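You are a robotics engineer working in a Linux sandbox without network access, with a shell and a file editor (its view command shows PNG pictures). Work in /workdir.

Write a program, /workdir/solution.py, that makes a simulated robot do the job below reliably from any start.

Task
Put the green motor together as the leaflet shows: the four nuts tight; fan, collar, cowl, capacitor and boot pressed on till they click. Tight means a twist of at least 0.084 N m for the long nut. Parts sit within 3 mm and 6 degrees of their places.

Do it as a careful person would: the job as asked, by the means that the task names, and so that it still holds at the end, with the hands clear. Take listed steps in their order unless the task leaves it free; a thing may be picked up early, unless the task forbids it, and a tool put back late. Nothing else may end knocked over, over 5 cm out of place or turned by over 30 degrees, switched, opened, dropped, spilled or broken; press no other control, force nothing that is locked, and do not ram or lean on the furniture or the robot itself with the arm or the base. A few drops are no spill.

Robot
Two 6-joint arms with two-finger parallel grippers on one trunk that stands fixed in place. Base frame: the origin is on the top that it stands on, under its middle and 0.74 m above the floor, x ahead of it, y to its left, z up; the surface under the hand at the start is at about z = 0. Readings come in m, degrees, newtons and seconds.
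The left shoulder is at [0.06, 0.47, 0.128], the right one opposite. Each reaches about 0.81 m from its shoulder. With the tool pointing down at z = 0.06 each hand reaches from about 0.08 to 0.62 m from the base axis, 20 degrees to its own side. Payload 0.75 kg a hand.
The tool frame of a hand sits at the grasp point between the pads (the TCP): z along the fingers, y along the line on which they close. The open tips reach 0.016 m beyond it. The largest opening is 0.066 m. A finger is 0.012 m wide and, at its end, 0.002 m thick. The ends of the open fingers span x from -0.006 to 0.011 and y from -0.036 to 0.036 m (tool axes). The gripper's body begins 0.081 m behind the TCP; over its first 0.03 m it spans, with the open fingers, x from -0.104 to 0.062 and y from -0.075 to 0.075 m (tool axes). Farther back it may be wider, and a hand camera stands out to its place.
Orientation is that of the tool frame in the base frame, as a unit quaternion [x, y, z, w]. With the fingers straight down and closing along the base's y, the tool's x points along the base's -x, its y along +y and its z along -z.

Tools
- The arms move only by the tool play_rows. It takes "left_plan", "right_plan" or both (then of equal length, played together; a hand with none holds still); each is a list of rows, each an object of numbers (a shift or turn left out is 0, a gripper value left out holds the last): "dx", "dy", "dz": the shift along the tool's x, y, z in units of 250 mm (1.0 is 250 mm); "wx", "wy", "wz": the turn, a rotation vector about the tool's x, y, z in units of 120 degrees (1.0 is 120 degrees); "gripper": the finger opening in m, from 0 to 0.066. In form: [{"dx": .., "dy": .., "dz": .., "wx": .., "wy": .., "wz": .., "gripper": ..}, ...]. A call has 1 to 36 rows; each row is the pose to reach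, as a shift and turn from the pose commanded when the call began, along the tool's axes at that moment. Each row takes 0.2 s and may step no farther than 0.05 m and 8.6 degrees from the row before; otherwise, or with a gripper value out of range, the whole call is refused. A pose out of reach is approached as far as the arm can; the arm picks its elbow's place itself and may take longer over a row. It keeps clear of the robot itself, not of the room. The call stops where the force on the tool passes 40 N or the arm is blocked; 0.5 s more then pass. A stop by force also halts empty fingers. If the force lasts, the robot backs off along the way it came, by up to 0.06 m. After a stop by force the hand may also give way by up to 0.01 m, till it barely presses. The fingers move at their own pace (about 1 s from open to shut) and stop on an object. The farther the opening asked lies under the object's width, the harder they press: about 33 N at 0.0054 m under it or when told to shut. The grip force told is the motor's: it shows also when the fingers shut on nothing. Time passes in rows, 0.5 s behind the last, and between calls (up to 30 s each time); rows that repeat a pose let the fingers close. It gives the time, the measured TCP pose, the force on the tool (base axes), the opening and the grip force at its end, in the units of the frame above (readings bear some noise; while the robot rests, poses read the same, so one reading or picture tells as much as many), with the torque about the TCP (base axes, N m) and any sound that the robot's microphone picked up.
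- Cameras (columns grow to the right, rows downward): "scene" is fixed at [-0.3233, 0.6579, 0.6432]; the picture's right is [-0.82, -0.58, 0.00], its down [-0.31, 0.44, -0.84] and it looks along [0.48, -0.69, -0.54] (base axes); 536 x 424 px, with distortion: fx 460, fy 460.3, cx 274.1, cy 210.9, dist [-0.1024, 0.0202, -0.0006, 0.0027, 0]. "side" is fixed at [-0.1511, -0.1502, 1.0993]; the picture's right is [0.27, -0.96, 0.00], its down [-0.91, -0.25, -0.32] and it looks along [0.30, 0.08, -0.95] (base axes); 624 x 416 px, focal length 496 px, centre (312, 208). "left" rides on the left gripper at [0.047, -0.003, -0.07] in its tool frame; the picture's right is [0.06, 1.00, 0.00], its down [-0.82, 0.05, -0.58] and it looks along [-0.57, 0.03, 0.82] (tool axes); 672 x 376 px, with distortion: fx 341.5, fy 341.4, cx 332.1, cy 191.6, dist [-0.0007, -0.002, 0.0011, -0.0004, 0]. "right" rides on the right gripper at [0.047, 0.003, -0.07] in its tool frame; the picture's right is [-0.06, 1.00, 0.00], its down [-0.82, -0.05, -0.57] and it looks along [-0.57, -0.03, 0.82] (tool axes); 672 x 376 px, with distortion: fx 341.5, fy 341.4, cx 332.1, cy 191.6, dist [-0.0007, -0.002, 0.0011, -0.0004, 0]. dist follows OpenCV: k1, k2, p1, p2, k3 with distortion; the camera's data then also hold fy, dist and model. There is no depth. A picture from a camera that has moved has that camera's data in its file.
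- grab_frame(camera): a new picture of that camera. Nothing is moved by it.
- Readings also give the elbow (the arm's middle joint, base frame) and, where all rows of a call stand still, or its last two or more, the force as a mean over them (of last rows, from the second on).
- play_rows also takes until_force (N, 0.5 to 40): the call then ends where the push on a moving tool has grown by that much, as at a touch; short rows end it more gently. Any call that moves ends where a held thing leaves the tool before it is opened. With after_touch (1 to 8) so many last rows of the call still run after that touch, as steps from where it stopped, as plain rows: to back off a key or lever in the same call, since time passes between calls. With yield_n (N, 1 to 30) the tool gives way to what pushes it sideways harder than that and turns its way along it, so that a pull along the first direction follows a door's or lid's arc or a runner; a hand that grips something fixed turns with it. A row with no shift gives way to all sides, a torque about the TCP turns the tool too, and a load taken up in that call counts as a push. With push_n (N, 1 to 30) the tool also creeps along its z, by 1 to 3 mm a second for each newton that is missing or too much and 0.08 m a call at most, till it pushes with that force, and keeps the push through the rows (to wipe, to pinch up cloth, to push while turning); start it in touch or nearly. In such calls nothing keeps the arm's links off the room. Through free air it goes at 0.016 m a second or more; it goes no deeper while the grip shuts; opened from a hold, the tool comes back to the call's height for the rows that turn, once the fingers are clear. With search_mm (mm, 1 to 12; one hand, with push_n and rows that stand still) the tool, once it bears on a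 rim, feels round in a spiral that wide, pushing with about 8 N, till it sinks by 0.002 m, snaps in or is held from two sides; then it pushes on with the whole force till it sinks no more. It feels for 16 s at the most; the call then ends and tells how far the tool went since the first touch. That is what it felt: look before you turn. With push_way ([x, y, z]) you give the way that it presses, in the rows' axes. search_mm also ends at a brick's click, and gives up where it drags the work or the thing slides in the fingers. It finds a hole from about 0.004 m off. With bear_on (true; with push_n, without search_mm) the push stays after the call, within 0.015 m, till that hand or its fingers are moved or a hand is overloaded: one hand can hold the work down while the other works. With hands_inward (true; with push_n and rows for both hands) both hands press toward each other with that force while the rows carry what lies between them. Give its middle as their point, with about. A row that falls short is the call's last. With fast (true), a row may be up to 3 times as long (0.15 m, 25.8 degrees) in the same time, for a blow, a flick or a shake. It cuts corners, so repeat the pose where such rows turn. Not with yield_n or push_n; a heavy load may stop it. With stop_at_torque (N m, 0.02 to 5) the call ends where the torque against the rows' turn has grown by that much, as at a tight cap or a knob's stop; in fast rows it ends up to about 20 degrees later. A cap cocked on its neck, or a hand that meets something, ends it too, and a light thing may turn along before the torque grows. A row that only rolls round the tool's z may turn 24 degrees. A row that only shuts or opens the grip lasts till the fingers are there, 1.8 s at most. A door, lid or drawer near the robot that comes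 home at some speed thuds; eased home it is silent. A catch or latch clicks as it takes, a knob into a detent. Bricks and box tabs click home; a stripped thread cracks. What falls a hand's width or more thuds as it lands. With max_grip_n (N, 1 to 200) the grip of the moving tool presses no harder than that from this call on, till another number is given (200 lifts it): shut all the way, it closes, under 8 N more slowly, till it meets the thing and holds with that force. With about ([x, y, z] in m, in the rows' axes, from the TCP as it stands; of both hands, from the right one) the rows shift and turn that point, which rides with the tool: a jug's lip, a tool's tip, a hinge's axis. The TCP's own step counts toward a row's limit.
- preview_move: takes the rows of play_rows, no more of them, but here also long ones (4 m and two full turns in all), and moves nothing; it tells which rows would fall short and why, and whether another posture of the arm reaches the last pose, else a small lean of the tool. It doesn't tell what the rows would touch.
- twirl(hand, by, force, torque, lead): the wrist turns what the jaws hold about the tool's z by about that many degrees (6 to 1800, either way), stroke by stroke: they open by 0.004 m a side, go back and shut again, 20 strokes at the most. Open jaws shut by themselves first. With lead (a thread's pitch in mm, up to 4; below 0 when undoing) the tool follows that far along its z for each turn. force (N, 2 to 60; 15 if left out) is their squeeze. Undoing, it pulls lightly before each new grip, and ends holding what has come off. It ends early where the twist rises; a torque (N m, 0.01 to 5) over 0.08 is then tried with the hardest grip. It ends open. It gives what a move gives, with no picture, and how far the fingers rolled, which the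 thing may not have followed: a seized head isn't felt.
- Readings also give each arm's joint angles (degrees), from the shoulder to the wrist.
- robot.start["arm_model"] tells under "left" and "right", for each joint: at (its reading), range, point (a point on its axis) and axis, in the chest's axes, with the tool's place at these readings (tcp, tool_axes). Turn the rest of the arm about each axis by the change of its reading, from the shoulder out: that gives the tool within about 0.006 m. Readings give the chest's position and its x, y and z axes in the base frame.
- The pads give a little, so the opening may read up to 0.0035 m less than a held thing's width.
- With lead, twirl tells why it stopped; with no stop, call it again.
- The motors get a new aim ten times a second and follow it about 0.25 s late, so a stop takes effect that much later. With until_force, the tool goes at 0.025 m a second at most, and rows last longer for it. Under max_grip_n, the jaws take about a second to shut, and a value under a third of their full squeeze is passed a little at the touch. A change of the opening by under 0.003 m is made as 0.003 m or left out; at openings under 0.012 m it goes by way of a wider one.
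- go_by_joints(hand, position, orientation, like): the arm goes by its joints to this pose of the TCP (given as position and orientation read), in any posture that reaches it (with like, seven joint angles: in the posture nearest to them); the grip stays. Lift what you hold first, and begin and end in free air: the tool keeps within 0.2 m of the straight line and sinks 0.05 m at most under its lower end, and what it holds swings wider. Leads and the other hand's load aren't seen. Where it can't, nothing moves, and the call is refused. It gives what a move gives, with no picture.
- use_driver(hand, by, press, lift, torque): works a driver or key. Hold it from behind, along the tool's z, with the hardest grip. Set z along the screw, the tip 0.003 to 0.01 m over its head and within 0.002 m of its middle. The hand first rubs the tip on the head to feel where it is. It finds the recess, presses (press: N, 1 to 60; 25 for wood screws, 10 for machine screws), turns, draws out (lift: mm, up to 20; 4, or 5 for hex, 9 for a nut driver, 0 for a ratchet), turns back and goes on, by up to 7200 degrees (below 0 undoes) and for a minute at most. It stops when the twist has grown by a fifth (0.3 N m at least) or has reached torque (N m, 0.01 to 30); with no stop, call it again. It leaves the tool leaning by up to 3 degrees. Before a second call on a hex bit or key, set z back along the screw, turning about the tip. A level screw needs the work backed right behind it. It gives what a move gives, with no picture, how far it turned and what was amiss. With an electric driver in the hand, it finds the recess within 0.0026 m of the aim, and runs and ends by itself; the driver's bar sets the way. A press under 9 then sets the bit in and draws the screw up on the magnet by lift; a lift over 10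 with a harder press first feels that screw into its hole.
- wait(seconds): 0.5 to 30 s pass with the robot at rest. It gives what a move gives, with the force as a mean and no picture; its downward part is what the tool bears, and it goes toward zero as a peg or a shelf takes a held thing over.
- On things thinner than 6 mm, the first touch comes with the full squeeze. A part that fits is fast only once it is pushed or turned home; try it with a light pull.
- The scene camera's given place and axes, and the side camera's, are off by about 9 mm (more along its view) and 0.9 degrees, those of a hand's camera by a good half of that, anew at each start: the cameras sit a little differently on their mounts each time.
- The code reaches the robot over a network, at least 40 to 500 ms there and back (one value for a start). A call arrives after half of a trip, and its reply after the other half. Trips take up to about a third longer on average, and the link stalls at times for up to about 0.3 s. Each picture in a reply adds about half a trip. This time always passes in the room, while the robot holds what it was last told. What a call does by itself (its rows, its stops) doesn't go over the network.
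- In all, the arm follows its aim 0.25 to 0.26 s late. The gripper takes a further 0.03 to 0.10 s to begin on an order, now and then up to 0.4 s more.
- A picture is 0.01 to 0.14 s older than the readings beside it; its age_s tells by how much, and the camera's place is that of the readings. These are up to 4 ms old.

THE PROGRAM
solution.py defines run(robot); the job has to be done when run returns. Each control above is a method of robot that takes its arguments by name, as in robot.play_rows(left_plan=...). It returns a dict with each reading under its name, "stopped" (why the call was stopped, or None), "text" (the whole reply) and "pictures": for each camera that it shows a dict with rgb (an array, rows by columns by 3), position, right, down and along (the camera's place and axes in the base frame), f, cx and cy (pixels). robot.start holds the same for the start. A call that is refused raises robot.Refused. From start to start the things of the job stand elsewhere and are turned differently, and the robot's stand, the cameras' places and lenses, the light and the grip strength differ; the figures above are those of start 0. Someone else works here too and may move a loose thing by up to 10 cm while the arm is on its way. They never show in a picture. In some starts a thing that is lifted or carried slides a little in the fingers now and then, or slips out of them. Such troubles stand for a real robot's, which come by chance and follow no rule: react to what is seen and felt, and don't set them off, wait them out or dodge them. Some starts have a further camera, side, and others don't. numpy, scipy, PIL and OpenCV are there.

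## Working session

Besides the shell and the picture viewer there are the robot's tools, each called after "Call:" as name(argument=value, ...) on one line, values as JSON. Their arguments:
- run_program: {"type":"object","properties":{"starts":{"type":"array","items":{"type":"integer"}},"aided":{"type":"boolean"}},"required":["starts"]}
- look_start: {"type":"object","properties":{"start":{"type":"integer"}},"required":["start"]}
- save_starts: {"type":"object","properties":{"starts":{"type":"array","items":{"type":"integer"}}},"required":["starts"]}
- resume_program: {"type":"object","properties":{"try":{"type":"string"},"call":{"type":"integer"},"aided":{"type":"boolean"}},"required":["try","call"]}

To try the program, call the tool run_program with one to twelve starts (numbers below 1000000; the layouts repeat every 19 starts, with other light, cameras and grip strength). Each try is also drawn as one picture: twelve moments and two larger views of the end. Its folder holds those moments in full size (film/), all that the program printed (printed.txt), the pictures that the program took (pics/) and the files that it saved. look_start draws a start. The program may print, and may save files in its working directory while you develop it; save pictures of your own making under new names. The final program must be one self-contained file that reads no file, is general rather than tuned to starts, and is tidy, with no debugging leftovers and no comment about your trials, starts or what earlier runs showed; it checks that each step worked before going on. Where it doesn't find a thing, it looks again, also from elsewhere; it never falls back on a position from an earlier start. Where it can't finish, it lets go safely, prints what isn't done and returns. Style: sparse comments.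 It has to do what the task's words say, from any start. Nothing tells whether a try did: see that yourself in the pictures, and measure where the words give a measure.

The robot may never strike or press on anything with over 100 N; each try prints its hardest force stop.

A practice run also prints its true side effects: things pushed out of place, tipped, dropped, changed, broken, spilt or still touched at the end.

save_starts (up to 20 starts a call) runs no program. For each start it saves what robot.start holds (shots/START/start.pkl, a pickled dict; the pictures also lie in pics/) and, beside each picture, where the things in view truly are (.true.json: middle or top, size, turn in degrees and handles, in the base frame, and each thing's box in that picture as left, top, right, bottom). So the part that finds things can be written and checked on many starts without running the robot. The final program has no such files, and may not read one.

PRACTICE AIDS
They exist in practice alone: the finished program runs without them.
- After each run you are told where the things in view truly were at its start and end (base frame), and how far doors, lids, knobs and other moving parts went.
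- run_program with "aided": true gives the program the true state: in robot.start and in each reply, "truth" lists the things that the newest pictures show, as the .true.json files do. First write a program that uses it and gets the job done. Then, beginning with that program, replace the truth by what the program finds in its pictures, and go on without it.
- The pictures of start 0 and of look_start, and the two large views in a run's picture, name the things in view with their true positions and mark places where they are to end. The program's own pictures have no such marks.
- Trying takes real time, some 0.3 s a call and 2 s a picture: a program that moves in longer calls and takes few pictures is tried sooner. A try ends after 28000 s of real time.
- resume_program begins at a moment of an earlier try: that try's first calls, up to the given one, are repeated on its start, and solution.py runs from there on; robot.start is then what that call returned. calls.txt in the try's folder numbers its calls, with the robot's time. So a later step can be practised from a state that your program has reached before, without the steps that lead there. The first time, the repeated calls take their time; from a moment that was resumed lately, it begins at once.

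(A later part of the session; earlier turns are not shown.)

```bash
cd /workdir; cat src/g_scene.py src/h_hand.py
```

```text
# ---------------------------------------------------------------- looking about

PARTS = {SHIELD: 1, COWL: 1, FAN: 1, BOOT: 1, CAPACITOR: 1, BEARING: 1, SLINGER: 1, SEAL: 1, COLLAR: 1, SPACER: 1, NUT: 4}


def pointing(yaw, tilt):
    """Tool axes with the camera's view along yaw and the fingers tilted that way."""
    return rz(yaw) @ ry(-tilt) @ DOWN


class Bench:
    """Both arms and what they know of the bench."""

    def __init__(self, robot):
        self.robot = robot
        self.world = World()
        self.arms = [Arm(robot, side, self.world.filter) for side in SIDES]
        self.left, self.right = self.arms
        self.housing = self.cup = None
        self.lens = {}

    def outward(self, arm, point):
        return heading(point[:2] - arm.chain.shoulder[:2])

    def station(self, arm, bearing, radius, level, tilt=0.0, roll=0.0):
        """A pose by its bearing from the shoulder, counted from straight ahead toward the other arm."""
        yaw = bearing * arm.chain.sign
        return pose(arm.chain.shoulder * [1, 1, 0] + around(radius, yaw, level), pointing(yaw + roll, tilt))

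    def park(self, arm):
        home = self.station(arm, 35, 230, 280)
        if norm((arm.tool - home)[:3, 3]) > 30:
            self.travel(arm, home)

    def travel(self, arm, goal, grip=None, skip=()):
        """Takes a hand to a pose round whatever is in the way."""
        other = self.arms[arm is self.left]
        if norm((other.tool - goal)[:3, 3]) < 380 and not other.held:
            self.park(other)
        stretches = Room(self.world, skip).route(arm, goal, max(arm.width, grip or 0))
        if stretches is None:
            raise Trouble("no free way for the %s hand" % arm.side)
        rows = [row for stretch in stretches for row in arm.paced(stretch, 20 if arm.load > 0.3 else 28)]
        if not arm.follow(rows or [arm.chain.joints(goal)], grip):
            arm.sync()
            raise Trouble("the %s hand was stopped on its way" % arm.side)

    def look(self, arm, discover=True):
        view = arm.picture()
        view.gripped = arm.held and arm.feel(view)
        self.study(view, discover)
        return view

    def study(self, view, discover=True):
        """Brings everything that a picture shows up to date."""
        world = self.world
        view.clutter = world.shapes(view, world.present())
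        distance = lambda thing: norm(thing.middle - view.camera[:3, 3])
        for thing in sorted(world.present(), key=lambda t: distance(t) / t.kind.size):
            kind, middle = thing.kind, carry(inverse(view.camera), thing.middle)
            size = kind.size * view.focal[0] / distance(thing)
            if kind is LEAFLET or thing in view.fits or middle[2] < 20 or size < 9 or not view.inside(view.project(middle), -size):
                continue
            fit = world.match(view, thing)
            good = fit.count > 20 and (fit.share > 0.25 or fit.count > 50) and fit.score > 0.55
            if good and (thing.state != "loose" or fit.paint > 0.25) and world.accept(view, thing, fit):
                view.fits[thing], thing.missed = fit, False
            elif thing.state == "loose" and fit.share > 0.8 and size > 13:
                thing.missed = True
            note_fit(view, thing, fit)  # dev
        if discover:
            self.find_more(view)
        note_view(self, view)  # dev

    @contextmanager
    def recall(self, view):
        """Puts an earlier picture where the arm is now known to have stood."""
        arm, now = view.arm, view.arm.q
        arm.stand(view.q)
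        arm.aim(view)
        yield view
        arm.stand(now)

    def find_more(self, view):
        world = self.world
        if not world.of(BLOCK):
            for fit in world.discover(view, BLOCK)[:1]:
                block = world.add(BLOCK, upright(view.camera @ fit.place), "fixed")
                world.accept(view, block, fit)
                world.add(ROTOR, shifted(block.pose, 8 * UP), spread=variances(2, 2, 0.3, 1, 1, 0.1))
        for kind, count in PARTS.items():
            if sum(not t.missed for t in world.of(kind)) < count:
                for fit in world.discover(view, kind):
                    self.enter(view, kind, fit)

    def enter(self, view, kind, fit):
        """Books a fit as a part that was missed or not yet known."""
        world, place = self.world, upright(view.camera @ fit.place)
        taken = Room(world, [t for t in world.things if t.missed]).points
        if abs(place[1, 3]) > 440 or norm(taken[taken[:, 2] < 20, :2] - place[:2, 3], axis=1).min() < 0.6 * kind.width / 2 + 2:
            return
        gap = lambda thing: norm((thing.pose - place)[:2, 3])
        thing = min((t for t in world.of(kind) if t.missed), key=gap, default=None)
        if not (thing and gap(thing) < 20) and len(world.of(kind)) < PARTS[kind]:
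            thing = world.add(kind, place)
        elif thing:
            thing.pose, thing.state, thing.missed = place, "loose", False
            world.filter.reset(thing, STANDING)
        else:
            return
        note("found", kind.name, place[:2, 3], round(fit.score, 2), round(fit.paint, 2))  # dev
        if world.accept(view, thing, fit):
            view.fits[thing] = fit

    def calibrate(self, arm):
        """Learns the errors of an arm from its fingers and from views of the housing."""
        world, views, mounted = self.world, [], 0
        for bearing, radius, level in ((77, 300, 270), (60, 300, 290), (92, 300, 290), (75, 220, 330), (75, 370, 290)):
            self.travel(arm, self.station(arm, bearing, radius, level, 5), OPEN)
            view = self.lens[arm.side] = arm.picture()
            if not mounted:
                arm.mount = inverse(arm.chain.tool(arm.q)) @ view.told
                mounted += world.calibrate_mount(view)
                arm.aim(view)
            fit = next((f for f in world.discover(view, HOUSING) if f.score > 0.66), None) if not self.housing else None
            if fit:
                self.housing = world.add(HOUSING, upright(view.camera @ fit.place), "fixed",
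                                         variances(30, 30, 0.1, 0.05, 0.05, 10))
            elif self.housing:
                fit = max((world.match(view, self.housing, variances([spread] * 3, [spread / 10] * 3))
                           for spread in (0, 3, 8)), key=lambda f: f.score)
            note("first look", arm.side, mounted, fit and fit.score)  # dev
            if mounted and fit and fit.score > 0.66 and world.accept(view, self.housing, fit):
                break
        else:
            raise Trouble("the housing was not found")
        centre = self.housing.pose[:3, 3]
        yaw = self.outward(arm, centre)
        for back, level, roll, tilt in ((75, 225, 0, 0), (45, 215, 45, 10), (45, 215, -45, 10), (125, 220, 0, 20)):
            self.travel(arm, pose(centre - around(back, yaw + roll) + level * UP, pointing(yaw + roll, tilt)))
            views.append(self.look(arm, discover=False))
        return views

    def find_cup(self, views):
        spots = [self.housing.pose @ pose(around(CUP_RADIUS, angle)) for angle in range(0, 360, 90)]
        merits = np.zeros(4)
        for view in views:
            for i, spot in enumerate(spots):
                place = inverse(view.camera) @ spot
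                fit = locate(view, CUP, place, variances(0.7, 0.7, 0.7, 0.3, 0.3, 0.3), self.world.in_front(view, CUP, place))
                merits[i] += fit.count * (fit.score - 0.5)
        note("cup", merits)  # dev
        if merits.max() < 10:
            raise Trouble("the capacitor's cup was not found")
        self.cup = self.world.add(CUP, spots[merits.argmax()], "fixed")
        self.world.filter.reset(self.cup, variances(0.4, 0.4, 0.3, 0.05, 0.05, 0.05), self.housing)

    def find_leaflet(self, views):
        """Places the leaflet where its border has paper inside and something darker outside."""
        share = np.linspace(-1, 1, 9)
        border = np.array([(210 * s, 0) for s in share[1:-1]] * 2 + [(210 * w, 130 + 110 * s) for w in (-1, 1) for s in share])
        inward = np.array([(0, 1)] * 14 + [(1, 0)] * 9 + [(-1, 0)] * 9)
        board = np.array([UP * 0 + (0, 1, 0), unit((135, 0, 265))])

        def merit(poses, depth):
            total = np.zeros(len(poses))
            for view in views:
                light, free = view.tones[2] * (view.tones[1] < 0.3), np.float32(~view.cover(view.screens, 4))
                values = []
                for way in (1, -1):
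                    own = (border + way * depth * inward) @ board
                    flat = (own[:, 0] + 1j * own[:, 1]) * np.exp(1j * np.radians(poses[:, 2:])) + poses[:, :1] + 1j * poses[:, 1:2]
                    seen = carry(inverse(view.camera), np.dstack([flat.real, flat.imag, own[:, 2] + 0 * flat.real]))
                    pixels = np.where(seen[..., 2:] > 30, view.project(seen), -9).astype(np.float32)
                    values.append([cv2.remap(np.float32(layer), pixels, None, cv2.INTER_NEAREST)
                                   for layer in (ramp(light, 1.1, 1.3), free)])
                (inner, a), (outer, b) = values
                total += ((inner - outer) * a * b).sum(1)
            return total

        poses = np.mgrid[220:520:10.0, -220:221:12.0, -24:25:4.0].reshape(3, -1).T
        best = poses[merit(poses, 11).argmax()]
        poses = best + np.mgrid[-16:17:2.0, -18:19:3.0, -5:5.1:1.0].reshape(3, -1).T
        merits = merit(poses, 4)
        x, y, yaw = poses[merits.argmax()]
        note("leaflet", x, y, yaw, merits.max())  # dev
        if merits.max() > 10:
            self.world.add(LEAFLET, pose((x, y, 0), rz(yaw)), "fixed")

    def survey(self):
        for arm in self.arms:
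            arm.sync()
        for arm in self.arms:
            home = arm.chain.joints(self.station(arm, 35, 230, 280))
            arm.follow(arm.paced(np.linspace(arm.joints, home, 30)), OPEN)
        views = []
        for arm in (self.right, self.left):
            views += self.calibrate(arm)
            self.park(arm)
        for view in views:
            view.camera = view.arm.chain.tool(view.q + view.arm.deviation(view.q)) @ view.arm.mount
        self.find_cup(views)
        self.find_leaflet(views)
        for view in views:
            with self.recall(view):
                self.study(view)
        self.seek([ROTOR, *PARTS], views)

    def lacking(self, kind):
        return sum(not t.missed for t in self.world.of(kind)) < PARTS.get(kind, 1)

    def coverage(self, view, spots):
        """How well a picture would show a small thing at each of these spots."""
        seen = carry(inverse(view.camera), spots)
        pixels = view.project(seen)
        shown = view.inside(pixels, 20) & (seen[:, 2] > 50)
        mask = view.cover(view.screens + self.world.shapes(view, [t for t in self.world.present() if t.kind.height > 20]), 12)
        shown[shown] = ~mask[tuple(pixels[shown].astype(int).T[::-1])]
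        return shown * ramp(norm(seen, axis=1), 460, 300) * ramp((view.camera[2, 3]) / norm(seen, axis=1), 0.55, 0.8)

    def seek(self, kinds, views=(), most=16):
        """Looks at what has been seen least of the bench till all things of these kinds are found."""
        spots = np.mgrid[-110:390:12.0, -420:421:12.0, 8:9].reshape(3, -1).T
        unseen = np.where(cKDTree(Room.FIXED).query(spots)[0] > 15, 1.0, 0.0)
        for view in views:
            unseen *= 1 - 0.85 * self.coverage(view, spots)
        for _ in range(most):
            wanted = [kind for kind in kinds if self.lacking(kind)]
            if not wanted:
                return True
            likely = np.ones(len(spots))
            for thing in self.world.things:
                if thing.kind in wanted and thing.missed:
                    likely += 20 * np.exp(-(norm(spots - thing.pose[:3, 3], axis=1) / 110) ** 4)
            options, room = [], Room(self.world)
            for arm in [arm for arm in self.arms if not arm.held]:
                view = copy.copy(self.lens[arm.side])
                view.screens = [(fingers(OPEN), inverse(arm.mount))]
                for bearing, radius, roll in itertools.product(range(25, 120, 15), range(140, 540, 65), (-60, 0, 60)):
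                    tool = self.station(arm, bearing, radius, 215, -10, roll)
                    if arm.reach(tool) is not None and norm(tool - arm.tool) > 15 and room.clearance(tool, OPEN) > 22:
                        view.camera = tool @ arm.mount
                        gain = (likely * unseen * self.coverage(view, spots)).sum()
                        options.append((gain / (1 + norm((tool - arm.tool)[:3, 3]) / 900), arm, tool))
            _, arm, tool = max(options, key=lambda option: option[0])
            note("seek", [k.name for k in wanted], arm.side, tool[:3, 3], _)  # dev
            self.travel(arm, tool, OPEN)
            unseen *= 1 - 0.85 * self.coverage(self.look(arm), spots)
        return False


def upright(place, level=0.0):
    return pose((*place[:2, 3], level), rz(heading(place[:, 0])))


# ---------------------------------------------------------------- taking and putting down

TILTS = (0, 10, 20, -10, 30, -20, 40, -28)
HOVER = 45.0


def backed(tool, by):
    return shifted(tool, -by * tool[:3, 2])


def opening(kind):
    return min(kind.width + 16, OPEN)


def grasp_at(kind, yaw, tilt):
    """The tool's pose in the frame of a thing that it grasps."""
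    axes = pointing(yaw, tilt)
    tips = kind.tips + 5.2 * abs(np.sin(np.radians(tilt))) * (kind.height < 20)
    return pose(tips * UP - axes @ (kind.pad, 0, TIP), axes)


def effort(arm, tools):
    """How awkward it is to pass through these poses; infinite if it cannot be done."""
    joints = []
    for tool in tools:
        joints.append(arm.reach(tool))
        if joints[-1] is None or abs(joints[-1][5] - joints[0][5]) > 180:
            return np.inf
    return max(abs(q[5]) / 110 + abs(q[3]) / 40 + max(0, 50 - q[2]) / 12 + max(0, q[2] - 140) / 12 for q in joints)


def easiest(arm, options, room, width, bound=np.inf):
    """The effort and the key of the best among runs of poses, allowing for the room round them."""
    queue = sorted((effort(arm, tools), False, key) for key, tools in options.items())
    while queue and queue[0][0] < bound:
        cost, checked, key = heapq.heappop(queue)
        if not checked:
            gap = 14.0
            for tool in options[key]:
                gap = room.clearance(tool, width, most=gap) if gap > 2 else gap
            if gap > 2:
                heapq.heappush(queue, (cost + (14 - gap) / 3, True, key))
        elif arm.clears_body(options[key][0]):
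            return cost, key
    return np.inf, None


class Hands(Bench):
    """Picks parts up and sets them down."""

    def grasp(self, arm, kind, place, tilt, room, bound=np.inf):
        """The effort and the tool's pose of the best grasp with this tilt."""
        yaws = range(30, 390, 60) if kind is NUT else range(0, 360, 10)
        tools = {yaw: place @ grasp_at(kind, yaw, tilt) for yaw in yaws}
        options = {yaw: (tool, backed(tool, HOVER), shifted(tool, 35 * UP)) for yaw, tool in tools.items()}
        cost, yaw = easiest(arm, options, room, opening(kind), bound)
        return cost, tools.get(yaw)

    def delivery(self, arm, kind, grip, stations, room, bound=np.inf):
        """The effort and the part's turn with which it best passes through these poses."""
        yaws = range(0, 360, 90 if kind is SHIELD else 10)
        options = {yaw: [place @ pose(axes=rz(yaw)) @ inverse(grip) for place in stations] for yaw in yaws}
        return easiest(arm, options, room, kind.width + 9, bound)

    def choose(self, thing, stations, tilts):
        """The effort, arm and grasp that best take a thing to its stations."""
        room, best = Room(self.world, [thing]), (np.inf, None, None)
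        for tilt, arm in itertools.product(tilts, self.arms):
            cost = abs(tilt - 5) / 12
            taking, tool = self.grasp(arm, thing.kind, thing.pose, tilt, room, best[0] - cost)
            if tool is not None:
                cost += taking
                cost += self.delivery(arm, thing.kind, inverse(tool) @ thing.pose, stations, room, best[0] - cost)[0]
                if cost < best[0]:
                    best = cost, arm, tool
        return best

    def free_spots(self, thing):
        """Upright poses on the bench with room round them, the roomiest first."""
        points = Room(self.world, [thing]).points[:, :2]
        spots = np.mgrid[-105:331:15.0, -360:361:15.0].reshape(2, -1).T
        gaps = np.minimum(cKDTree(points).query(spots)[0] - thing.kind.radius, 60)
        return [(gap, pose((*spot, 0))) for gap, spot in sorted(zip(gaps, spots.tolist()), reverse=True) if gap > 18]

    def approach(self, arm, thing, tool, width):
        """Takes the hand down to a pose at a thing, correcting by sight; gives that pose as it now stands."""
        kind, hold = thing.kind, inverse(thing.pose) @ tool
        planned = thing.pose[:3, 3].copy()

        def goal():
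            level = upright(thing.pose, thing.pose[2, 3])
            return level @ hold if kind is NUT else pose(level[:3, 3] + tool[:3, 3] - planned, tool[:3, :3])

        self.travel(arm, backed(tool, HOVER), width)
        for gap in (14 + kind.height - kind.tips if kind.height < 30 else 20, 0):
            view = self.look(arm)
            if thing not in view.fits and not (gap == 0 and width == 0) or norm(thing.pose[:3, 3] - planned) > 12:
                thing.missed = thing not in view.fits
                raise Trouble("the %s was not where it had been" % kind.name)
            if Room(self.world, [thing]).clearance(goal(), width) < 0:
                raise Trouble("something is in the way of the %s" % kind.name)
            if not arm.glide(backed(goal(), gap), 5.0):
                raise Trouble("the hand did not get down to the %s" % kind.name)
        return goal

    def clasp(self, arm, thing, tool):
        """Closes the fingers on a thing with the grasp that was planned for it."""
        kind = thing.kind
        goal = self.approach(arm, thing, tool, opening(kind))
        within = (1.0 if kind is NUT else 1.4, 0.9 if kind.height < 20 else 2.0, 1.5, 3.0)
        arm.settle(goal(), (PAD, 0, TIP), within)
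        self.look(arm, discover=False)
        arm.settle(goal(), (PAD, 0, TIP), 1.2 * np.array(within))
        grip = inverse(arm.tool) @ thing.pose
        arm.open_to(0, kind.squeeze)
        note("closed", kind.name, arm.width, arm.reply[arm.side + "_finger_force"], grip[:3, 3])  # dev
        if not kind.width - 4.5 < arm.width < kind.width + 1.5:
            arm.open_to(opening(kind))
            thing.missed = True
            raise Trouble("the fingers missed the %s" % kind.name)
        grip[1, 3] -= carry(grip, kind.tips * UP)[1]
        arm.held, arm.seen, thing.state = thing, inverse(arm.mount) @ grip, "held"

    def take(self, arm, thing, tool):
        self.clasp(arm, thing, tool)
        arm.load = thing.kind.mass
        if not arm.glide(shifted(arm.tool, 35 * UP), 6.0, free=False):
            raise Trouble("the %s could not be lifted" % thing.kind.name)
        self.inspect(arm)

    def inspect(self, arm):
        if not self.look(arm).gripped:
            raise Trouble("the %s is not in the fingers as it should be" % arm.held.kind.name)

    def let_go(self, arm, place, state, parent=None):
        thing, arm.held, arm.load = arm.held, None, 0.0
        arm.open_to(thing.kind.width + 10)
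        thing.pose, thing.state, thing.missed = place, state, False
        self.world.filter.reset(thing, variances(0.4, 0.4, 1.0, 0.5, 0.5, 1.0) if parent else variances(2, 2, 0.1, 0.1, 0.1, 8), parent)

    def rise(self, arm):
        """Takes a hand straight up out of wherever it has got to."""
        room, tool = Room(self.world), arm.tool
        height = next((h for h in range(25, 150, 10) if room.clearance(shifted(tool, h * UP), arm.width, arm.burden) > 5), 35)
        arm.glide(shifted(tool, height * UP), 5.0, free=False)
        arm.sync()

    def set_down(self, arm, spot=None):
        """Stands the held part on the bench, on a spot that is given or near."""
        thing, room = arm.held, Room(self.world)
        merit = lambda option: option[0] - norm((option[1] - arm.tool)[:2, 3]) / 8
        spots = [spot] if spot is not None else [s for _, s in sorted(self.free_spots(thing), key=merit, reverse=True)[:60:4]]
        grips = lambda: (arm.grip, inverse(grasp_at(thing.kind, 0, 0)))
        for choice, spot in itertools.product((0, 1), spots):
            yaw = self.delivery(arm, thing.kind, grips()[choice], [shifted(spot, h * UP) for h in (0, 30)], room)[1]
            if yaw is not None:
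                break
        else:
            raise Trouble("the %s cannot be set down" % thing.kind.name)

        def tool(height):
            place = spot @ pose(axes=rz(yaw)) @ inverse(grips()[choice])
            return shifted(place, (height - carry(place @ arm.grip, thing.kind.cloud)[:, 2].min()) * UP)

        self.travel(arm, tool(30))
        self.look(arm)
        arm.glide(tool(4), 6.0)
        arm.glide(tool(-1), 2.0, free=False)
        self.let_go(arm, upright(arm.tool @ arm.grip), "loose")
        arm.glide(shifted(arm.tool, 35 * UP))
        self.look(arm)

    def relay(self, thing, stations, tilts):
        """Moves a thing to where an arm can take it to its stations; tells whether there was a way."""
        kind, room, best = thing.kind, Room(self.world, [thing]), (np.inf,)
        first = [(*self.grasp(arm, kind, thing.pose, tilt, room), arm) for arm in self.arms for tilt in TILTS]
        second = [(self.delivery(arm, kind, inverse(grasp_at(kind, 30, tilt)), stations, room)[0], tilt, arm)
                  for arm in self.arms for tilt in tilts[:3]]
        first, second = ([way for way in sorted(ways, key=lambda way: way[0])[:3] if way[0] < np.inf] for ways in (first, second))
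        spots = [spot for spot in self.free_spots(thing) if abs(spot[1][1, 3]) < 200 and first]
        for gap, spot in spots[:40:3] + spots[40::7]:
            onward = min((cost + self.grasp(arm, kind, spot, tilt, room, best[0])[0] for cost, tilt, arm in second), default=np.inf)
            for cost, tool, arm in first:
                cost += onward + (60 - gap) / 20
                if cost < best[0]:
                    stops = [spot, shifted(spot, 30 * UP)]
                    cost += self.delivery(arm, kind, inverse(tool) @ thing.pose, stops, room, best[0] - cost)[0]
                if cost < best[0]:
                    best = cost, arm, tool, spot
        if best[0] < np.inf:
            note("relay", best[0], best[1].side, 180 - lean_of(best[2]), best[3][:2, 3])  # dev
            self.take(best[1], thing, best[2])
            self.set_down(best[1], best[3])
        return best[0] < np.inf

    def drag(self, thing):
        """Draws a flat thing out of a corner with the shut fingers on top of it."""
        kind, room, best = thing.kind, Room(self.world, [thing]), (np.inf,)
        low, high = (cKDTree(room.points[room.points[:, 2] < level, :2]) for level in (kind.height + 3, 200))
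        moves = []
        for way, length in itertools.product(range(0, 360, 15), (25, 40, 55)):
            track = thing.pose[:2, 3] + around(np.linspace(0, length, 8), [way] * 8)[:, :2]
            gaps = low.query(track)[0] - kind.radius
            if gaps.min() > min(gaps[0], 3) - 0.7 and gaps[-1] > 6:
                moves.append((high.query(track[-1])[0] - length / 10, way, length))
        for _, way, length in sorted(moves, reverse=True)[:8]:
            move = around(length, way)
            onward = min(self.grasp(arm, kind, shifted(thing.pose, move), tilt, room, 9)[0] for arm in self.arms for tilt in TILTS)
            tools = {}
            for yaw, tilt in itertools.product(range(0, 360, 10), (20, -20, 30, -28)):
                axes = pointing(yaw, tilt)
                corner = axes @ (PAD + 4 * np.sign(tilt), 0, TIP)
                tools[yaw, tilt] = pose(thing.pose[:3, 3] + (kind.height + 3) * UP - corner, axes)
            options = {key: (tool, backed(tool, HOVER), shifted(tool, move - 6 * UP)) for key, tool in tools.items()}
            for arm in self.arms:
                cost, key = easiest(arm, options, room, 0)
                if cost + min(onward, 20) < best[0]:
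                    best = cost + min(onward, 20), arm, tools[key], move
        if best[0] == np.inf or kind.height > 25:
            raise Trouble("the %s is out of reach" % kind.name)
        cost, arm, tool, move = best
        note("drag", cost, arm.side, 180 - lean_of(tool), move)  # dev
        tool = self.approach(arm, thing, tool, 0)()
        arm.settle(tool, (PAD, 0, TIP), (1.5, 1.5, 3, 5))
        arm.plunge((PAD, 0, TIP), 8)
        arm.glide(shifted(tool, move - 8 * UP), 3.0, start=shifted(tool, -8 * UP), free=False)
        thing.pose = shifted(thing.pose, move)
        self.world.filter.reset(thing, STANDING)
        self.rise(arm)
        arm.open_to(OPEN / 2)
        self.look(arm)
```

```bash
cd /workdir; cat src/i_job.py src/z_dev.py dev/build.py dev/fake.py dev/lg.sh dev/ed.py
```

```text
# ---------------------------------------------------------------- the job

STROKE = 119.0


class Step:
    """One part's way in. home and gates are heights of its foot; at each gate it has to pass a rim."""

    def __init__(self, kind, guide, home, gates, press=False, covers=(), angle=0):
        self.kind, self.guide, self.home, self.gates = kind, guide, home, gates
        self.press, self.covers, self.angle = press, covers, angle
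        self.thing, self.done = None, False


def steps():
    return [Step(ROTOR, "housing", ROTOR_HOME, (66.0,)),
            Step(SLINGER, "shaft", 105.5, (SHAFT_TOP,)),
            Step(BEARING, "shaft", 113.5, (SHAFT_TOP,)),
            Step(SHIELD, "shaft", RIM_TOP, (SHAFT_TOP - 18.2, STUD_TOP), covers=(SLINGER, BEARING)),
            *(Step(NUT, "stud", 114.8, (STUD_TOP,), angle=angle) for angle in (45, 225, 135, 315)),
            Step(SEAL, "shaft", 129.5, (SHAFT_TOP,)),
            Step(SPACER, "shaft", 137.5, (SHAFT_TOP,)),
            Step(FAN, "shaft", 145.5, (SHAFT_TOP,), press=True),
            Step(COLLAR, "shaft", 167.5, (SHAFT_TOP,), press=True),
            Step(COWL, "housing", 113.9, (152.0, 119.3), press=True, covers=(ROTOR, SEAL, SPACER, FAN, COLLAR)),
            Step(CAPACITOR, "cup", CUP_FLOOR, (CUP_TOP,), press=True),
            Step(BOOT, "capacitor", 96.0, (CUP_FLOOR + 56,), press=True)]


class Job(Hands):
    def __init__(self, robot):
        super().__init__(robot)
        self.steps = steps()

    def base(self, step):
        """The thing that guides a step's part."""
        guides = {"shaft": self.world.of(ROTOR), "cup": [self.cup], "capacitor": self.world.of(CAPACITOR)}
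        return guides.get(step.guide, [self.housing])[0]

    def station_of(self, step, level):
        """The part's pose when its foot is at this level on its way in."""
        base = self.housing if step.kind is SHIELD and level < STUD_TOP + 10 else self.base(step)
        foot = {ROTOR: ROTOR_HOME, CAPACITOR: CUP_FLOOR}.get(base.kind, 0.0)
        offset = around(STUD_RADIUS if step.guide == "stud" else 0, step.angle, level - foot)
        return pose(carry(base.pose, offset), self.housing.pose[:3, :3])

    def above(self, step):
        return {ROTOR: STUD_TOP + 10, SHIELD: SHAFT_TOP + 10, COWL: SHAFT_TOP + 10}.get(step.kind, step.gates[0] + 16)

    def stations(self, step):
        stations = [self.station_of(step, level) for level in (step.home + 2, step.gates[0], self.above(step))]
        return stations + [stations[0] @ pose(axes=rz(-STROKE * k / 4)) for k in range(1, 5) if step.kind is NUT]

    def fetch(self, step):
        """Gets the step's part into a hand that can put it in."""
        kind, tilts = step.kind, (0,) if step.kind is NUT else TILTS
        for _ in range(4):
            if all(t.missed for t in self.world.of(kind, "loose")):
                self.seek([kind])
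            things = [t for t in self.world.of(kind, "loose") if not t.missed]
            if not things:
                raise Trouble("the %s was not found" % kind.name)
            plans = [(*self.choose(t, self.stations(step), tilts), t) for t in things]
            cost, arm, tool, thing = min(plans, key=lambda plan: plan[0])
            if cost < np.inf:
                note("plan", kind.name, arm.side, cost, thing.pose[:3, 3], "tilt", 180 - lean_of(tool), arm.chain.joints(tool))  # dev
                self.take(arm, thing, tool)
                return arm
            things.sort(key=lambda t: abs(t.pose[1, 3]))
            if not any(self.relay(thing, self.stations(step), tilts) for thing in things):
                self.drag(things[0])
        raise Trouble("the %s is out of reach" % kind.name)

    def vantage(self, arm, step, tool):
        """A pose near this one from which the held part does not hide where it is to go."""
        room, level = Room(self.world), min(step.gates[0] + 30 * (step.kind is ROTOR), SHAFT_TOP)
        level = SHAFT_TOP if step.kind in (SHIELD, COWL) else level
        mouth = carry(self.station_of(step, level), around({"stud": 3, "cup": 17, "capacitor": 15}.get(step.guide, 5), range(0, 360, 30)))
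        ahead, best = unit(-tool[:3, 0] * [1, 1, 0]), (-1, tool)
        for by in (0, 8, 14, 20, -20, -35, -50, -65, -80):
            moved = shifted(tool, by * ahead)
            seen = carry(inverse(moved @ arm.mount), mouth)
            shown = (~screened([(fingers(round(arm.width)), inverse(arm.mount)), (arm.held.kind.solids, arm.seen)], seen)
                     & (np.abs(seen[:, 1] / seen[:, 2]) < 0.5)).mean() - abs(by) / 250
            if shown > best[0] and arm.reach(moved) is not None and room.clearance(moved, arm.width, arm.burden) > 5:
                best = shown, moved
        return best[1]

    def line_up(self, arm, step):
        """Brings the held part over its place; gives the turn with which it is to go in."""
        kind = step.kind
        for _ in range(3):
            grip = arm.grip
            cost, yaw = self.delivery(arm, kind, grip, self.stations(step), Room(self.world))
            if yaw is None:
                raise Trouble("the %s cannot be brought to its place" % kind.name)
            tool = self.station_of(step, self.above(step)) @ pose(axes=rz(yaw)) @ inverse(grip)
            note("deliver", cost, yaw, arm.chain.joints(tool))  # dev
            self.travel(arm, self.vantage(arm, step, tool))
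            self.inspect(arm)
            if norm(step_between(grip, arm.grip)) < 5:
                break
        return yaw

    def insert(self, arm, step):
        kind, yaw = step.kind, self.line_up(arm, step)
        tool = lambda level: self.station_of(step, level) @ pose(axes=rz(yaw)) @ inverse(arm.grip)
        foot = lambda: self.foot(arm)
        arm.glide(tool(self.above(step)))
        for gate in step.gates:
            first = gate == step.gates[0]
            within = (0.5 if first and kind is not ROTOR else 0.9, 1.6, 1.2, 0.4 if kind is SHIELD else 5.0)
            for attempt in range(4):
                arm.glide(tool(gate + 9), 6.0, free=first)
                self.look(arm, discover=False)
                arm.glide(tool(gate + 4.5), 2.5, free=first)
                contact = carry(arm.grip, {ROTOR: 33, SHIELD: 18.2 * first}.get(kind, 0) * UP)
                arm.settle(tool(gate), contact, within, 4.0)
                self.look(arm, discover=False)
                arm.settle(tool(gate), contact, 1.1 * np.array(within), 4.0)
                note_truth(kind)  # dev
                checkpoint(self, "gate " + kind.name)  # dev
                arm.plunge(contact, foot() - gate + 6)
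                note("gate", gate, "foot", foot(), "off", carry(arm.tool, contact) - carry(tool(foot()), contact), arm.force)  # dev
                for radius in (0.5, 0.75, 1.0):
                    if foot() > gate - 2.5:
                        arm.wiggle(radius)
                        note("wiggled", foot(), carry(arm.tool, contact) - carry(tool(foot()), contact), arm.force)  # dev
                self.look(arm, discover=False)
                note_truth(kind)  # dev
                if foot() < gate - 2.2 or step.press and attempt:
                    break
            else:
                raise Trouble("the %s does not go in" % kind.name)
        step.thing = arm.held
        if kind is NUT:
            self.screw(arm, step)
        else:
            if foot() > step.home + 8:
                arm.glide(tool(step.home + 5), 5.0, free=False)
                note("near", foot(), arm.force)  # dev
            arm.plunge(arm.grip[:3, 3], foot() - step.home + 4)
            note("seat", foot(), arm.force)  # dev
            self.look(arm, discover=False)
            note_truth(kind)  # dev
        if step.press:
            self.press(arm, step)
        self.let_go(arm, self.station_of(step, step.home) @ pose(axes=rz(yaw - STROKE * (kind is NUT))), "placed", self.base(step))
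        self.withdraw(arm, step)

    def foot(self, arm):
        return carry(inverse(self.housing.pose) @ arm.tool, arm.grip[:3, 3])[2]

    def press(self, arm, step):
        checkpoint(self, "press " + step.kind.name)  # dev
        for force in (8, 12, 16, 20, 24, 28, 32, 36):
            done = arm.push(arm.grip[:3, 3], force)
            note("push", force, self.foot(arm), arm.force, arm.reply[arm.side + "_torque"], lean_of(arm.tool @ arm.grip), arm.width)  # dev
            if "click" in arm.reply.get("heard", "") or not done or arm.force[2] > 34:
                break
        arm.push(arm.grip[:3, 3], 0)
        self.look(arm, discover=False)
        note("pressed", self.foot(arm), arm.force)  # dev
        note_truth(step.kind)  # dev

    def withdraw(self, arm, step):
        self.rise(arm)
        self.look(arm)
        note("placed", step.kind.name, step_between(self.housing.pose, step.thing.pose))  # dev
        note_truth(step.kind)  # dev
        for kind in step.covers:
            self.world.of(kind)[0].state = "covered"
        step.done = True

    def screw(self, arm, step):
        """Runs a nut down its stud stroke by stroke and draws it tight."""
        checkpoint(self, "screw")  # dev
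        start, level = arm.command[5], self.foot(arm)
        for stroke in range(26):
            free = arm.send(arm.rolls(STROKE), stop_at_torque=0.06)
            note("stroke", stroke, free, self.foot(arm), arm.width, arm.reply[arm.side + "_torque"][2], arm.force)  # dev
            if not free and self.tighten(arm):
                return
            level = max(level - STROKE / 360, step.home)
            back = [arm.command] + arm.rolls((start - arm.command[5]) * arm.chain.sign)
            rest = back[-1].copy()
            if stroke == 0 or not free:
                rest[:5] = (arm.q - arm.lag(arm.q, 0.5 * np.eye(6)[1]))[:5]
            rest[1] += 0.1 * np.clip(self.foot(arm) - level, 0, 2)
            arm.send(back + [rest] * 2, [NUT.width + 7] * (len(back) + 1) + [NUT.width - 4])
            if arm.width < NUT.width - 3:
                raise Trouble("the nut has left the fingers")
        raise Trouble("the nut does not get tight")

    def tighten(self, arm):
        """Turns on slowly; tells whether the nut has stood up to a firm twist."""
        arm.open_to(0)
        twists = [0.0]
        for _ in range(12):
            arm.send(arm.rolls(1.5 if twists[-1] > 0.12 else 4))
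            twists.append(arm.reply[arm.side + "_torque"][2])
            note("tighten", twists[-1], arm.q[5], arm.width)  # dev
            if min(twists[-2:]) > 0.17:
                arm.send(arm.rolls(-1))
                return True
        return False

    def recover(self, step):
        """Gets the hands empty and clear after a trouble."""
        for arm in self.arms:
            thing = arm.held
            if thing and not arm.holding:
                self.let_go(arm, upright(arm.tool @ arm.grip, 8.0 * (thing.kind is ROTOR)), "loose")
                thing.missed = True
            elif thing and step.thing:
                self.let_go(arm, arm.tool @ arm.grip, "placed", self.base(step))
            if thing or Room(self.world).clearance(arm.tool, arm.width) < 12 or arm.tool[2, 3] < 50:
                self.rise(arm)
                self.look(arm)
            if arm.held:
                self.set_down(arm)

    def work(self):
        if not self.cup:
            self.survey()
            note_world(self)  # dev
        for step in self.steps:
            step.done |= step.kind.name in OPTS.get("skip", "")  # dev
            for attempt in range(5):
                try:
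                    if attempt and not step.done:
                        self.recover(step)
                    if not step.done:
                        checkpoint(self, step.kind.name)  # dev
                        self.insert(self.fetch(step), step)
                except Trouble as trouble:
                    note("TROUBLE", trouble)  # dev
                    if attempt == 4:
                        raise
        for arm in self.arms:
            self.park(arm)


def run(robot):
    Job(robot).work()
import os, pickle, time, traceback, io
np.set_printoptions(precision=2, suppress=True, linewidth=220)
DEV = dict(log=None, calls=0, clock=0.0, pic=0, truth=None, dir='.', draw=True)
def note(*a):
    if DEV['log'] is None: DEV['log'] = open(DEV['dir'] + '/log.txt', 'w', buffering=1)
    print('[%d %.0fs]' % (DEV['calls'], DEV['clock']), *[round(float(x), 2) if isinstance(x, (float, np.floating)) else x for x in a], file=DEV['log'])
def note_fit(view, thing, fit):
    view.__dict__.setdefault('tried', []).append((thing, fit))
def note_view(bench, view):
    tried = view.__dict__.get('tried', [])
    note('view', view.number, view.arm.side, ' | '.join('%s %.2f/%.1f/%.1f%s' % (t.kind.name[-6:], f.score, f.share, f.paint, ' s%.0f' % f.surprise * int(f.surprise > 8) if t in view.fits and hasattr(f, 'surprise') else '' if t in view.fits else ' X%.0f' % getattr(f, 'surprise', 0)) for t, f in tried if f.count > 20 and (f.share > 0.25 or f.count > 50) and t.state != 'held'))
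    if not DEV['draw']: return
    im = cv2.resize((255 * (view.rgb[:, :, ::-1] / 255.) ** 0.8).astype(np.uint8), None, fx=2, fy=2, interpolation=cv2.INTER_CUBIC)
    for f in {id(f): f for f in [f for _, f in tried] + list(view.fits.values())}.values():
        if f.count >= 10 and hasattr(f, 'hits') and len(f.hits) == len(f.points):
            for p, h in zip(view.project(carry(f.place, f.points)), f.hits):
                cv2.circle(im, tuple(int(v) for v in ((p + 0.5) * 2 - 0.5) * 16), 14, (0, 255, 0) if h else (0, 0, 255), -1, cv2.LINE_AA, 4)
    os.makedirs(DEV['dir'] + '/o', exist_ok=True)
    cv2.imwrite(DEV['dir'] + '/o/%03d.jpg' % view.number, im[::-1, ::-1])
    view.tried = []
NAMES = {'rotor': 'cleaned rotor', 'bearing': 'bearing', 'fan': 'cooling fan', 'capacitor': 'motor capacitor'}
def note_truth(kind):
    for t in DEV['truth'] or []:
        if NAMES.get(kind.name, kind.name) in t['name'] and (kind is not NUT or t['centre'][2] > 0.05): note('  truth', t['name'], [round(1000 * c) for c in t['centre']], 'z', t['foot_top_z'], 'yaw', t['yaw'], 'tilt', t['tilt'], {k: v for k, v in t.items() if k not in ('name', 'centre', 'size', 'yaw', 'tilt', 'foot_top_z', 'box')} or '')
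def note_world(bench):
    for t in bench.world.things:
        s = np.sqrt(np.abs(np.diag(bench.world.filter.spread)[t.span]))
        note('  thing', t.kind.name, t.state, 'MISSED' * int(t.missed), t.pose[:3, 3], 'yaw %.1f lean %.1f' % (heading(t.pose[:, 0]), lean_of(t.pose)), s[:3])
    for a in bench.arms: note('  arm', a.side, a.errors[:12], a.mount[:3, 3], a.bias[-1], a.bias[1])
def _slim(self): return {k: v for k, v in self.__dict__.items() if k in ('rgb', 'size', 'focal', 'centre', 'lens')}
View.__getstate__ = _slim
class Saver(pickle.Pickler):
    def persistent_id(self, o):
        if isinstance(o, Kind): return o.name
        if isinstance(o, Recorder): return '#robot'
        if isinstance(o, type) and globals().get(o.__name__) is o and o.__module__ == Kind.__module__: return '@' + o.__name__
        if isinstance(o, dict) and 'pictures' in o: return '#reply'
class Loader(pickle.Unpickler):
    def persistent_load(self, k):
        if k == '#robot': return DEV['robot']
        if k == '#reply': return {}
        if k[0] == '@': return globals()[k[1:]]
        return next(v for v in globals().values() if isinstance(v, Kind) and v.name == k)
def checkpoint(bench, name):
    note('=====', name, 'cpu %.0f real %.0f' % (time.process_time(), time.time() - DEV['t0']))
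    with open(DEV['dir'] + '/state_%s_%d.pkl' % (name.replace(' ', ''), DEV['calls']), 'wb') as f: Saver(f).dump(bench)
    if OPTS.get('stop') == name.replace(' ', ''): raise KeyboardInterrupt
class Recorder:
    def __init__(self, robot):
        self.r, self.Refused, self.start = robot, robot.Refused, robot.start
        self.f = open(DEV['dir'] + '/rec.pkl', 'wb'); pickle.dump(robot.start, self.f)
    def __getattr__(self, name):
        def call(**kw):
            DEV['calls'] += 1
            try: d = getattr(self.r, name)(**kw)
            except self.Refused as e:
                note('REFUSED', name, e); pickle.dump((name, kw, e.args), self.f); raise
            pickle.dump((name, kw, d), self.f); self.f.flush()
            DEV['clock'] = d.get('clock', DEV['clock'])
            if name == 'grab_frame': DEV['truth'] = d.get('truth')
            odd = {k: v for k, v in d.items() if v and not k.startswith(('left_', 'right_', 'chest')) and 'allow a turn' not in k and not k.startswith(('stopped in','arm_model','stops so')) and k not in ('text', 'clock', 'truth', 'pictures', 'taken')}
            if odd: note('reply', name, odd)
            return d
        return call
_View_init = View.__init__
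def _init(self, p): _View_init(self, p); self.number = DEV['calls']
View.__init__ = _init
_run = run
def run(robot):
    DEV['t0'] = time.time()
    DEV['robot'] = robot = Recorder(robot)
    try:
        if 'state' in OPTS:
            DEV['calls'] = int(OPTS['state'].split('_')[-1][:-4])
            bench = Loader(open('/workdir/runs/' + OPTS['state'], 'rb')).load()
            globals().get('experiment', Job.work)(bench)
        else: _run(robot)
    except KeyboardInterrupt: note('stopped by option')
    except Exception:
        note(traceback.format_exc()); print(traceback.format_exc()[-600:])
    note('END cpu %.0f real %.0f' % (time.process_time(), time.time() - DEV['t0']))
import glob,sys,re
final='final' in sys.argv
src=''.join(open(f).read() for f in sorted(glob.glob('/workdir/src/[a-y]_*.py')))
if final:
    src=''.join(l for l in src.splitlines(True) if not l.rstrip().endswith('# dev'))
else:
    opts=dict(a.split('=',1) for a in sys.argv[1:] if '=' in a)
    src+='\n\nOPTS=%r\n'%opts+open('/workdir/src/z_dev.py').read()
    if 'exp' in opts: src+='\n'+open('/workdir/dev/'+opts['exp']).read()
compile(src,'solution.py','exec')
open('/workdir/solution.py','w').write(src)
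print(len(src.splitlines()),'lines','final' if final else 'dev')
"""fake.py START...: runs the sources on a kinematic stand-in with perfect sight, to test planning and control flow."""
import sys,pickle,glob,json,time
sys.path.insert(0,'/workdir/dev')
from replay import program
import numpy as np
LEAF={}
def world(g,st):
    K={'cleaned rotor':'ROTOR','white grease slinger':'SLINGER','sealed motor bearing':'BEARING','green end shield':'SHIELD','black dust seal':'SEAL','brass spacer':'SPACER','long nut':'NUT','yellow cooling fan':'FAN','red fan collar':'COLLAR','black fan cowl':'COWL','white motor capacitor':'CAPACITOR','blue capacitor boot':'BOOT'}
    out=[];leaf=None
    for f in glob.glob(f'/workdir/shots/{st}/pics/*.true.json'):
        for t in json.load(open(f))['things']:
            if 'leaflet' in t['name']: leaf=t
            if t['name'] in K and not any(k is g[K[t['name']]] and abs(p[0,3]-1000*t['centre'][0])+abs(p[1,3]-1000*t['centre'][1])<2 for k,p in out):
                out.append((g[K[t['name']]],g['pose']([1000*t['centre'][0],1000*t['centre'][1],1000*t['foot_top_z'][0]],g['rz'](t['yaw']+90))))
    return out,leaf
class Fake:
    class Refused(Exception): pass
    def __init__(s,g,st):
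        s.g=g; s.start=pickle.load(open(f'/workdir/shots/{st}/start.pkl','rb')); s.d={k:v for k,v in s.start.items() if k!='pictures'}
        s.ch={n:g['Chain'](1000*np.array(s.start['chest position'])+(60,470*w,0),n=='left') for n,w in (('left',1),('right',-1))}
        s.q={n:np.delete(np.array(s.start[n+'_joint angles'],float),2) for n in s.ch}; s.c={n:s.q[n].copy() for n in s.ch}; s.t=0; s.rng=np.random.default_rng(st); s.bench=None
    def move(s,n,c):
        g=s.g; s.c[n]=c; m=s.ch[n].moments(c); rest=c+g['SAG']*m; play=(g['PLAY']+g['PLAY_UNDER_LOAD']*abs(m))*(1+0.15*s.rng.normal(size=6))
        s.q[n]=np.clip(s.q[n],rest-play,rest+play)
    def reply(s,dt):
        s.t+=dt; d=s.d; d['clock']=s.t; d['stopped']=None; d['text']=''
        for n in s.ch: d[n+'_position']=(s.ch[n].tool(s.q[n])[:3,3]/1000).round(4).tolist(); d[n+'_joint angles']=np.insert(s.q[n],2,0).round(1).tolist()
        return dict(d)
    def play_rows(s,**kw):
        g=s.g
        for n in s.ch:
            rows=kw.get(n+'_plan')
            if rows:
                assert 1<=len(rows)<=36; T=s.ch[n].tool(s.c[n]); last=T
                for r in rows:
                    P=g['nudged'](T,np.array([r[k] for k in ('dx','dy','dz','wx','wy','wz')])*np.repeat([250,120],3)); e=g['step_between'](last,P); last=P
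                    assert np.linalg.norm(e[:3])<50 and np.linalg.norm(e[3:])<8.6 or np.abs(e[:5]).max()<1e-4 and abs(e[5])<24,('row too long',e)
                    s.move(n,s.ch[n].joints(P))
                    if 'gripper' in r:
                        w=1000*r['gripper']; tip=g['carry'](s.ch[n].tool(s.q[n]),(0,0,16))
                        for t in s.bench.world.things:
                            if t.kind.width and (t.state=='held' or t.state in('loose','placed') and np.linalg.norm(g['carry'](t.pose,(0,0,t.kind.tips))-tip)<7): w=max(w,t.kind.width-1)
                        s.d[n+'_grip_width']=w/1000
                dt=0.5+0.2*len(rows); side=n
        d=s.reply(dt); d[side+'_torque']=[0,0,0.2]; d[side+'_contact_force']=[0,0,0]; d['heard']='click'
        if 'stop_at_torque' in kw:
            s.n=getattr(s,'n',0)+1
            if s.n%3==0: d['stopped']='torque'; s.c[side]=s.q[side].copy()
        return d
    def preview_move(s,**kw):
        n=list(kw)[0][:-5]; g=s.g; r=kw[n+'_plan'][-1]; P=g['nudged'](s.ch[n].tool(s.c[n]),np.array([r[k] for k in ('dx','dy','dz','wx','wy','wz')])*np.repeat([250,120],3))
        R=lambda p: np.linalg.norm((p-s.ch[n].shoulder)[:2])
        return {'text':'fall short' if R(P[:3,3])<120 or R(g['carry'](P,(0,0,-200)))<165 else 'ok'}
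    def go_by_joints(s,hand,position,orientation):
        s.move(hand,s.ch[hand].joints(s.g['pose'](1000*np.array(position),s.g['Rotation'].from_quat(orientation).as_matrix()))); return s.reply(0.8)
    def twirl(s,hand,**kw):
        d=s.reply(20); d['stopped']='tight'; return d
    def wait(s,seconds): return s.reply(seconds)
def attempt(st,opts={}):
    g=program(opts,f'/tmp/fake{st}'); R=Fake(g,st); things,leaf=world(g,st); pose,rz=g['pose'],g['rz']; Job=g['Job']
    class Sight:
        gripped=True
        def __init__(s,b): s.fits={t:None for t in b.world.things}
    def survey(b):
        R.bench=b; W=b.world
        for a in b.arms:
            a.mount=pose((47,0,-70),np.array([[0,1,0],[-0.82,0,-0.57],[-0.57,0,0.82]]).T); a.mount[:3,:3]=g['Rotation'].from_matrix(a.mount[:3,:3]).as_matrix(); a.sync()
            a.follow(a.paced(np.linspace(a.joints,a.chain.joints(b.station(a,35,230,280)),30)),66)
        for k,p in things: W.add(k,p)
        r=W.of(g['ROTOR'])[0].pose[:3,3]; W.add(g['BLOCK'],pose(r*[1,1,0]),'fixed'); b.housing=W.add(g['HOUSING'],pose(r*[1,1,0]+(-40,-175,0)),'fixed')
        b.cup=W.add(g['CUP'],b.housing.pose@pose((0,-73,0)),'fixed')
        if leaf: W.add(g['LEAFLET'],pose((1000*leaf['centre'][0],1000*leaf['centre'][1],0),rz(leaf['yaw']+90))@pose((-97,0,0)),'fixed')
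        have={k:len(W.of(k)) for k in g['PARTS']}
        for k,n in g['PARTS'].items():
            for i in range(have[k],n):
                t=g['Thing'](k,pose()); sp=[p for gap,p in b.free_spots(t) if p[0,3]<-20 and (60<p[1,3]<300 if k.name in('nut','bearing','slinger') else -300<p[1,3]<-60)]; W.add(k,sp[R.rng.integers(len(sp))])
        b.lens={a.side:g['View'](R.start['pictures'][a.side]) for a in b.arms}
    Job.survey=survey; Job.look=lambda b,arm,**kw: Sight(b); g['checkpoint']=lambda b,n: g['note']('=====',n)
    if 'patch' in opts: exec(open('/workdir/dev/'+opts['patch']).read(),dict(g=g,R=R,np=np))
    t0=time.time(); g['run'](R); L=open(f'/tmp/fake{st}/log.txt').read().splitlines()
    print(st,'calls',g['DEV']['calls'],'sim %.0f cpu %.0f'%(R.t,time.time()-t0),' '.join('%s:%s%.0f/%.1f'%(l.split(' plan ')[1].split()[0][:4],'L' if ' left ' in l else 'R',float(l.split('tilt ')[1].split()[0]),float(l.replace('right','left').split(' left ')[1].split()[0])) if ' plan ' in l else l.split('] ')[1][:44*('TROUB' in l)+5].upper() for l in L if ' plan ' in l or '] relay' in l or '] drag' in l or 'TROUBLE' in l),flush=True)
if __name__=='__main__':
    for st in [a for a in sys.argv[1:] if '=' not in a]: attempt(int(st),dict(a.split('=') for a in sys.argv[1:] if '=' in a))
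#!/bin/bash
# lg.sh RUN FROM TO [exclude regex]
awk -v a=$2 -v b=$3 '{ if (match($0,/^\[[0-9]+/)) n=substr($0,2,RLENGTH-1)+0; if (n>=a && n<=b) print }' /workdir/runs/$1/log.txt | grep -vE "${4:-route|thing |arm }" | sed -E 's/^\[([0-9]+) [0-9]+s\]/\1/; s/ +/ /g; s/\[ /[/g; s/ \]/]/g; s/np.float64//g' | cut -c1-${5:-190}
def sub(f,a,b,n=1):
    f='/workdir/src/'+f if '/' not in f else f
    s=open(f).read(); assert a in s,(f,a); assert n==0 or s.count(a)==1,('many',f,a); open(f,'w').write(s.replace(a,b))
def between(f,a,b,new):
    f='/workdir/src/'+f if '/' not in f else f
    s=open(f).read(); i=s.index(a); j=len(s) if b is None else s.index(b,i+1); open(f,'w').write(s[:i]+new+s[j:])
```

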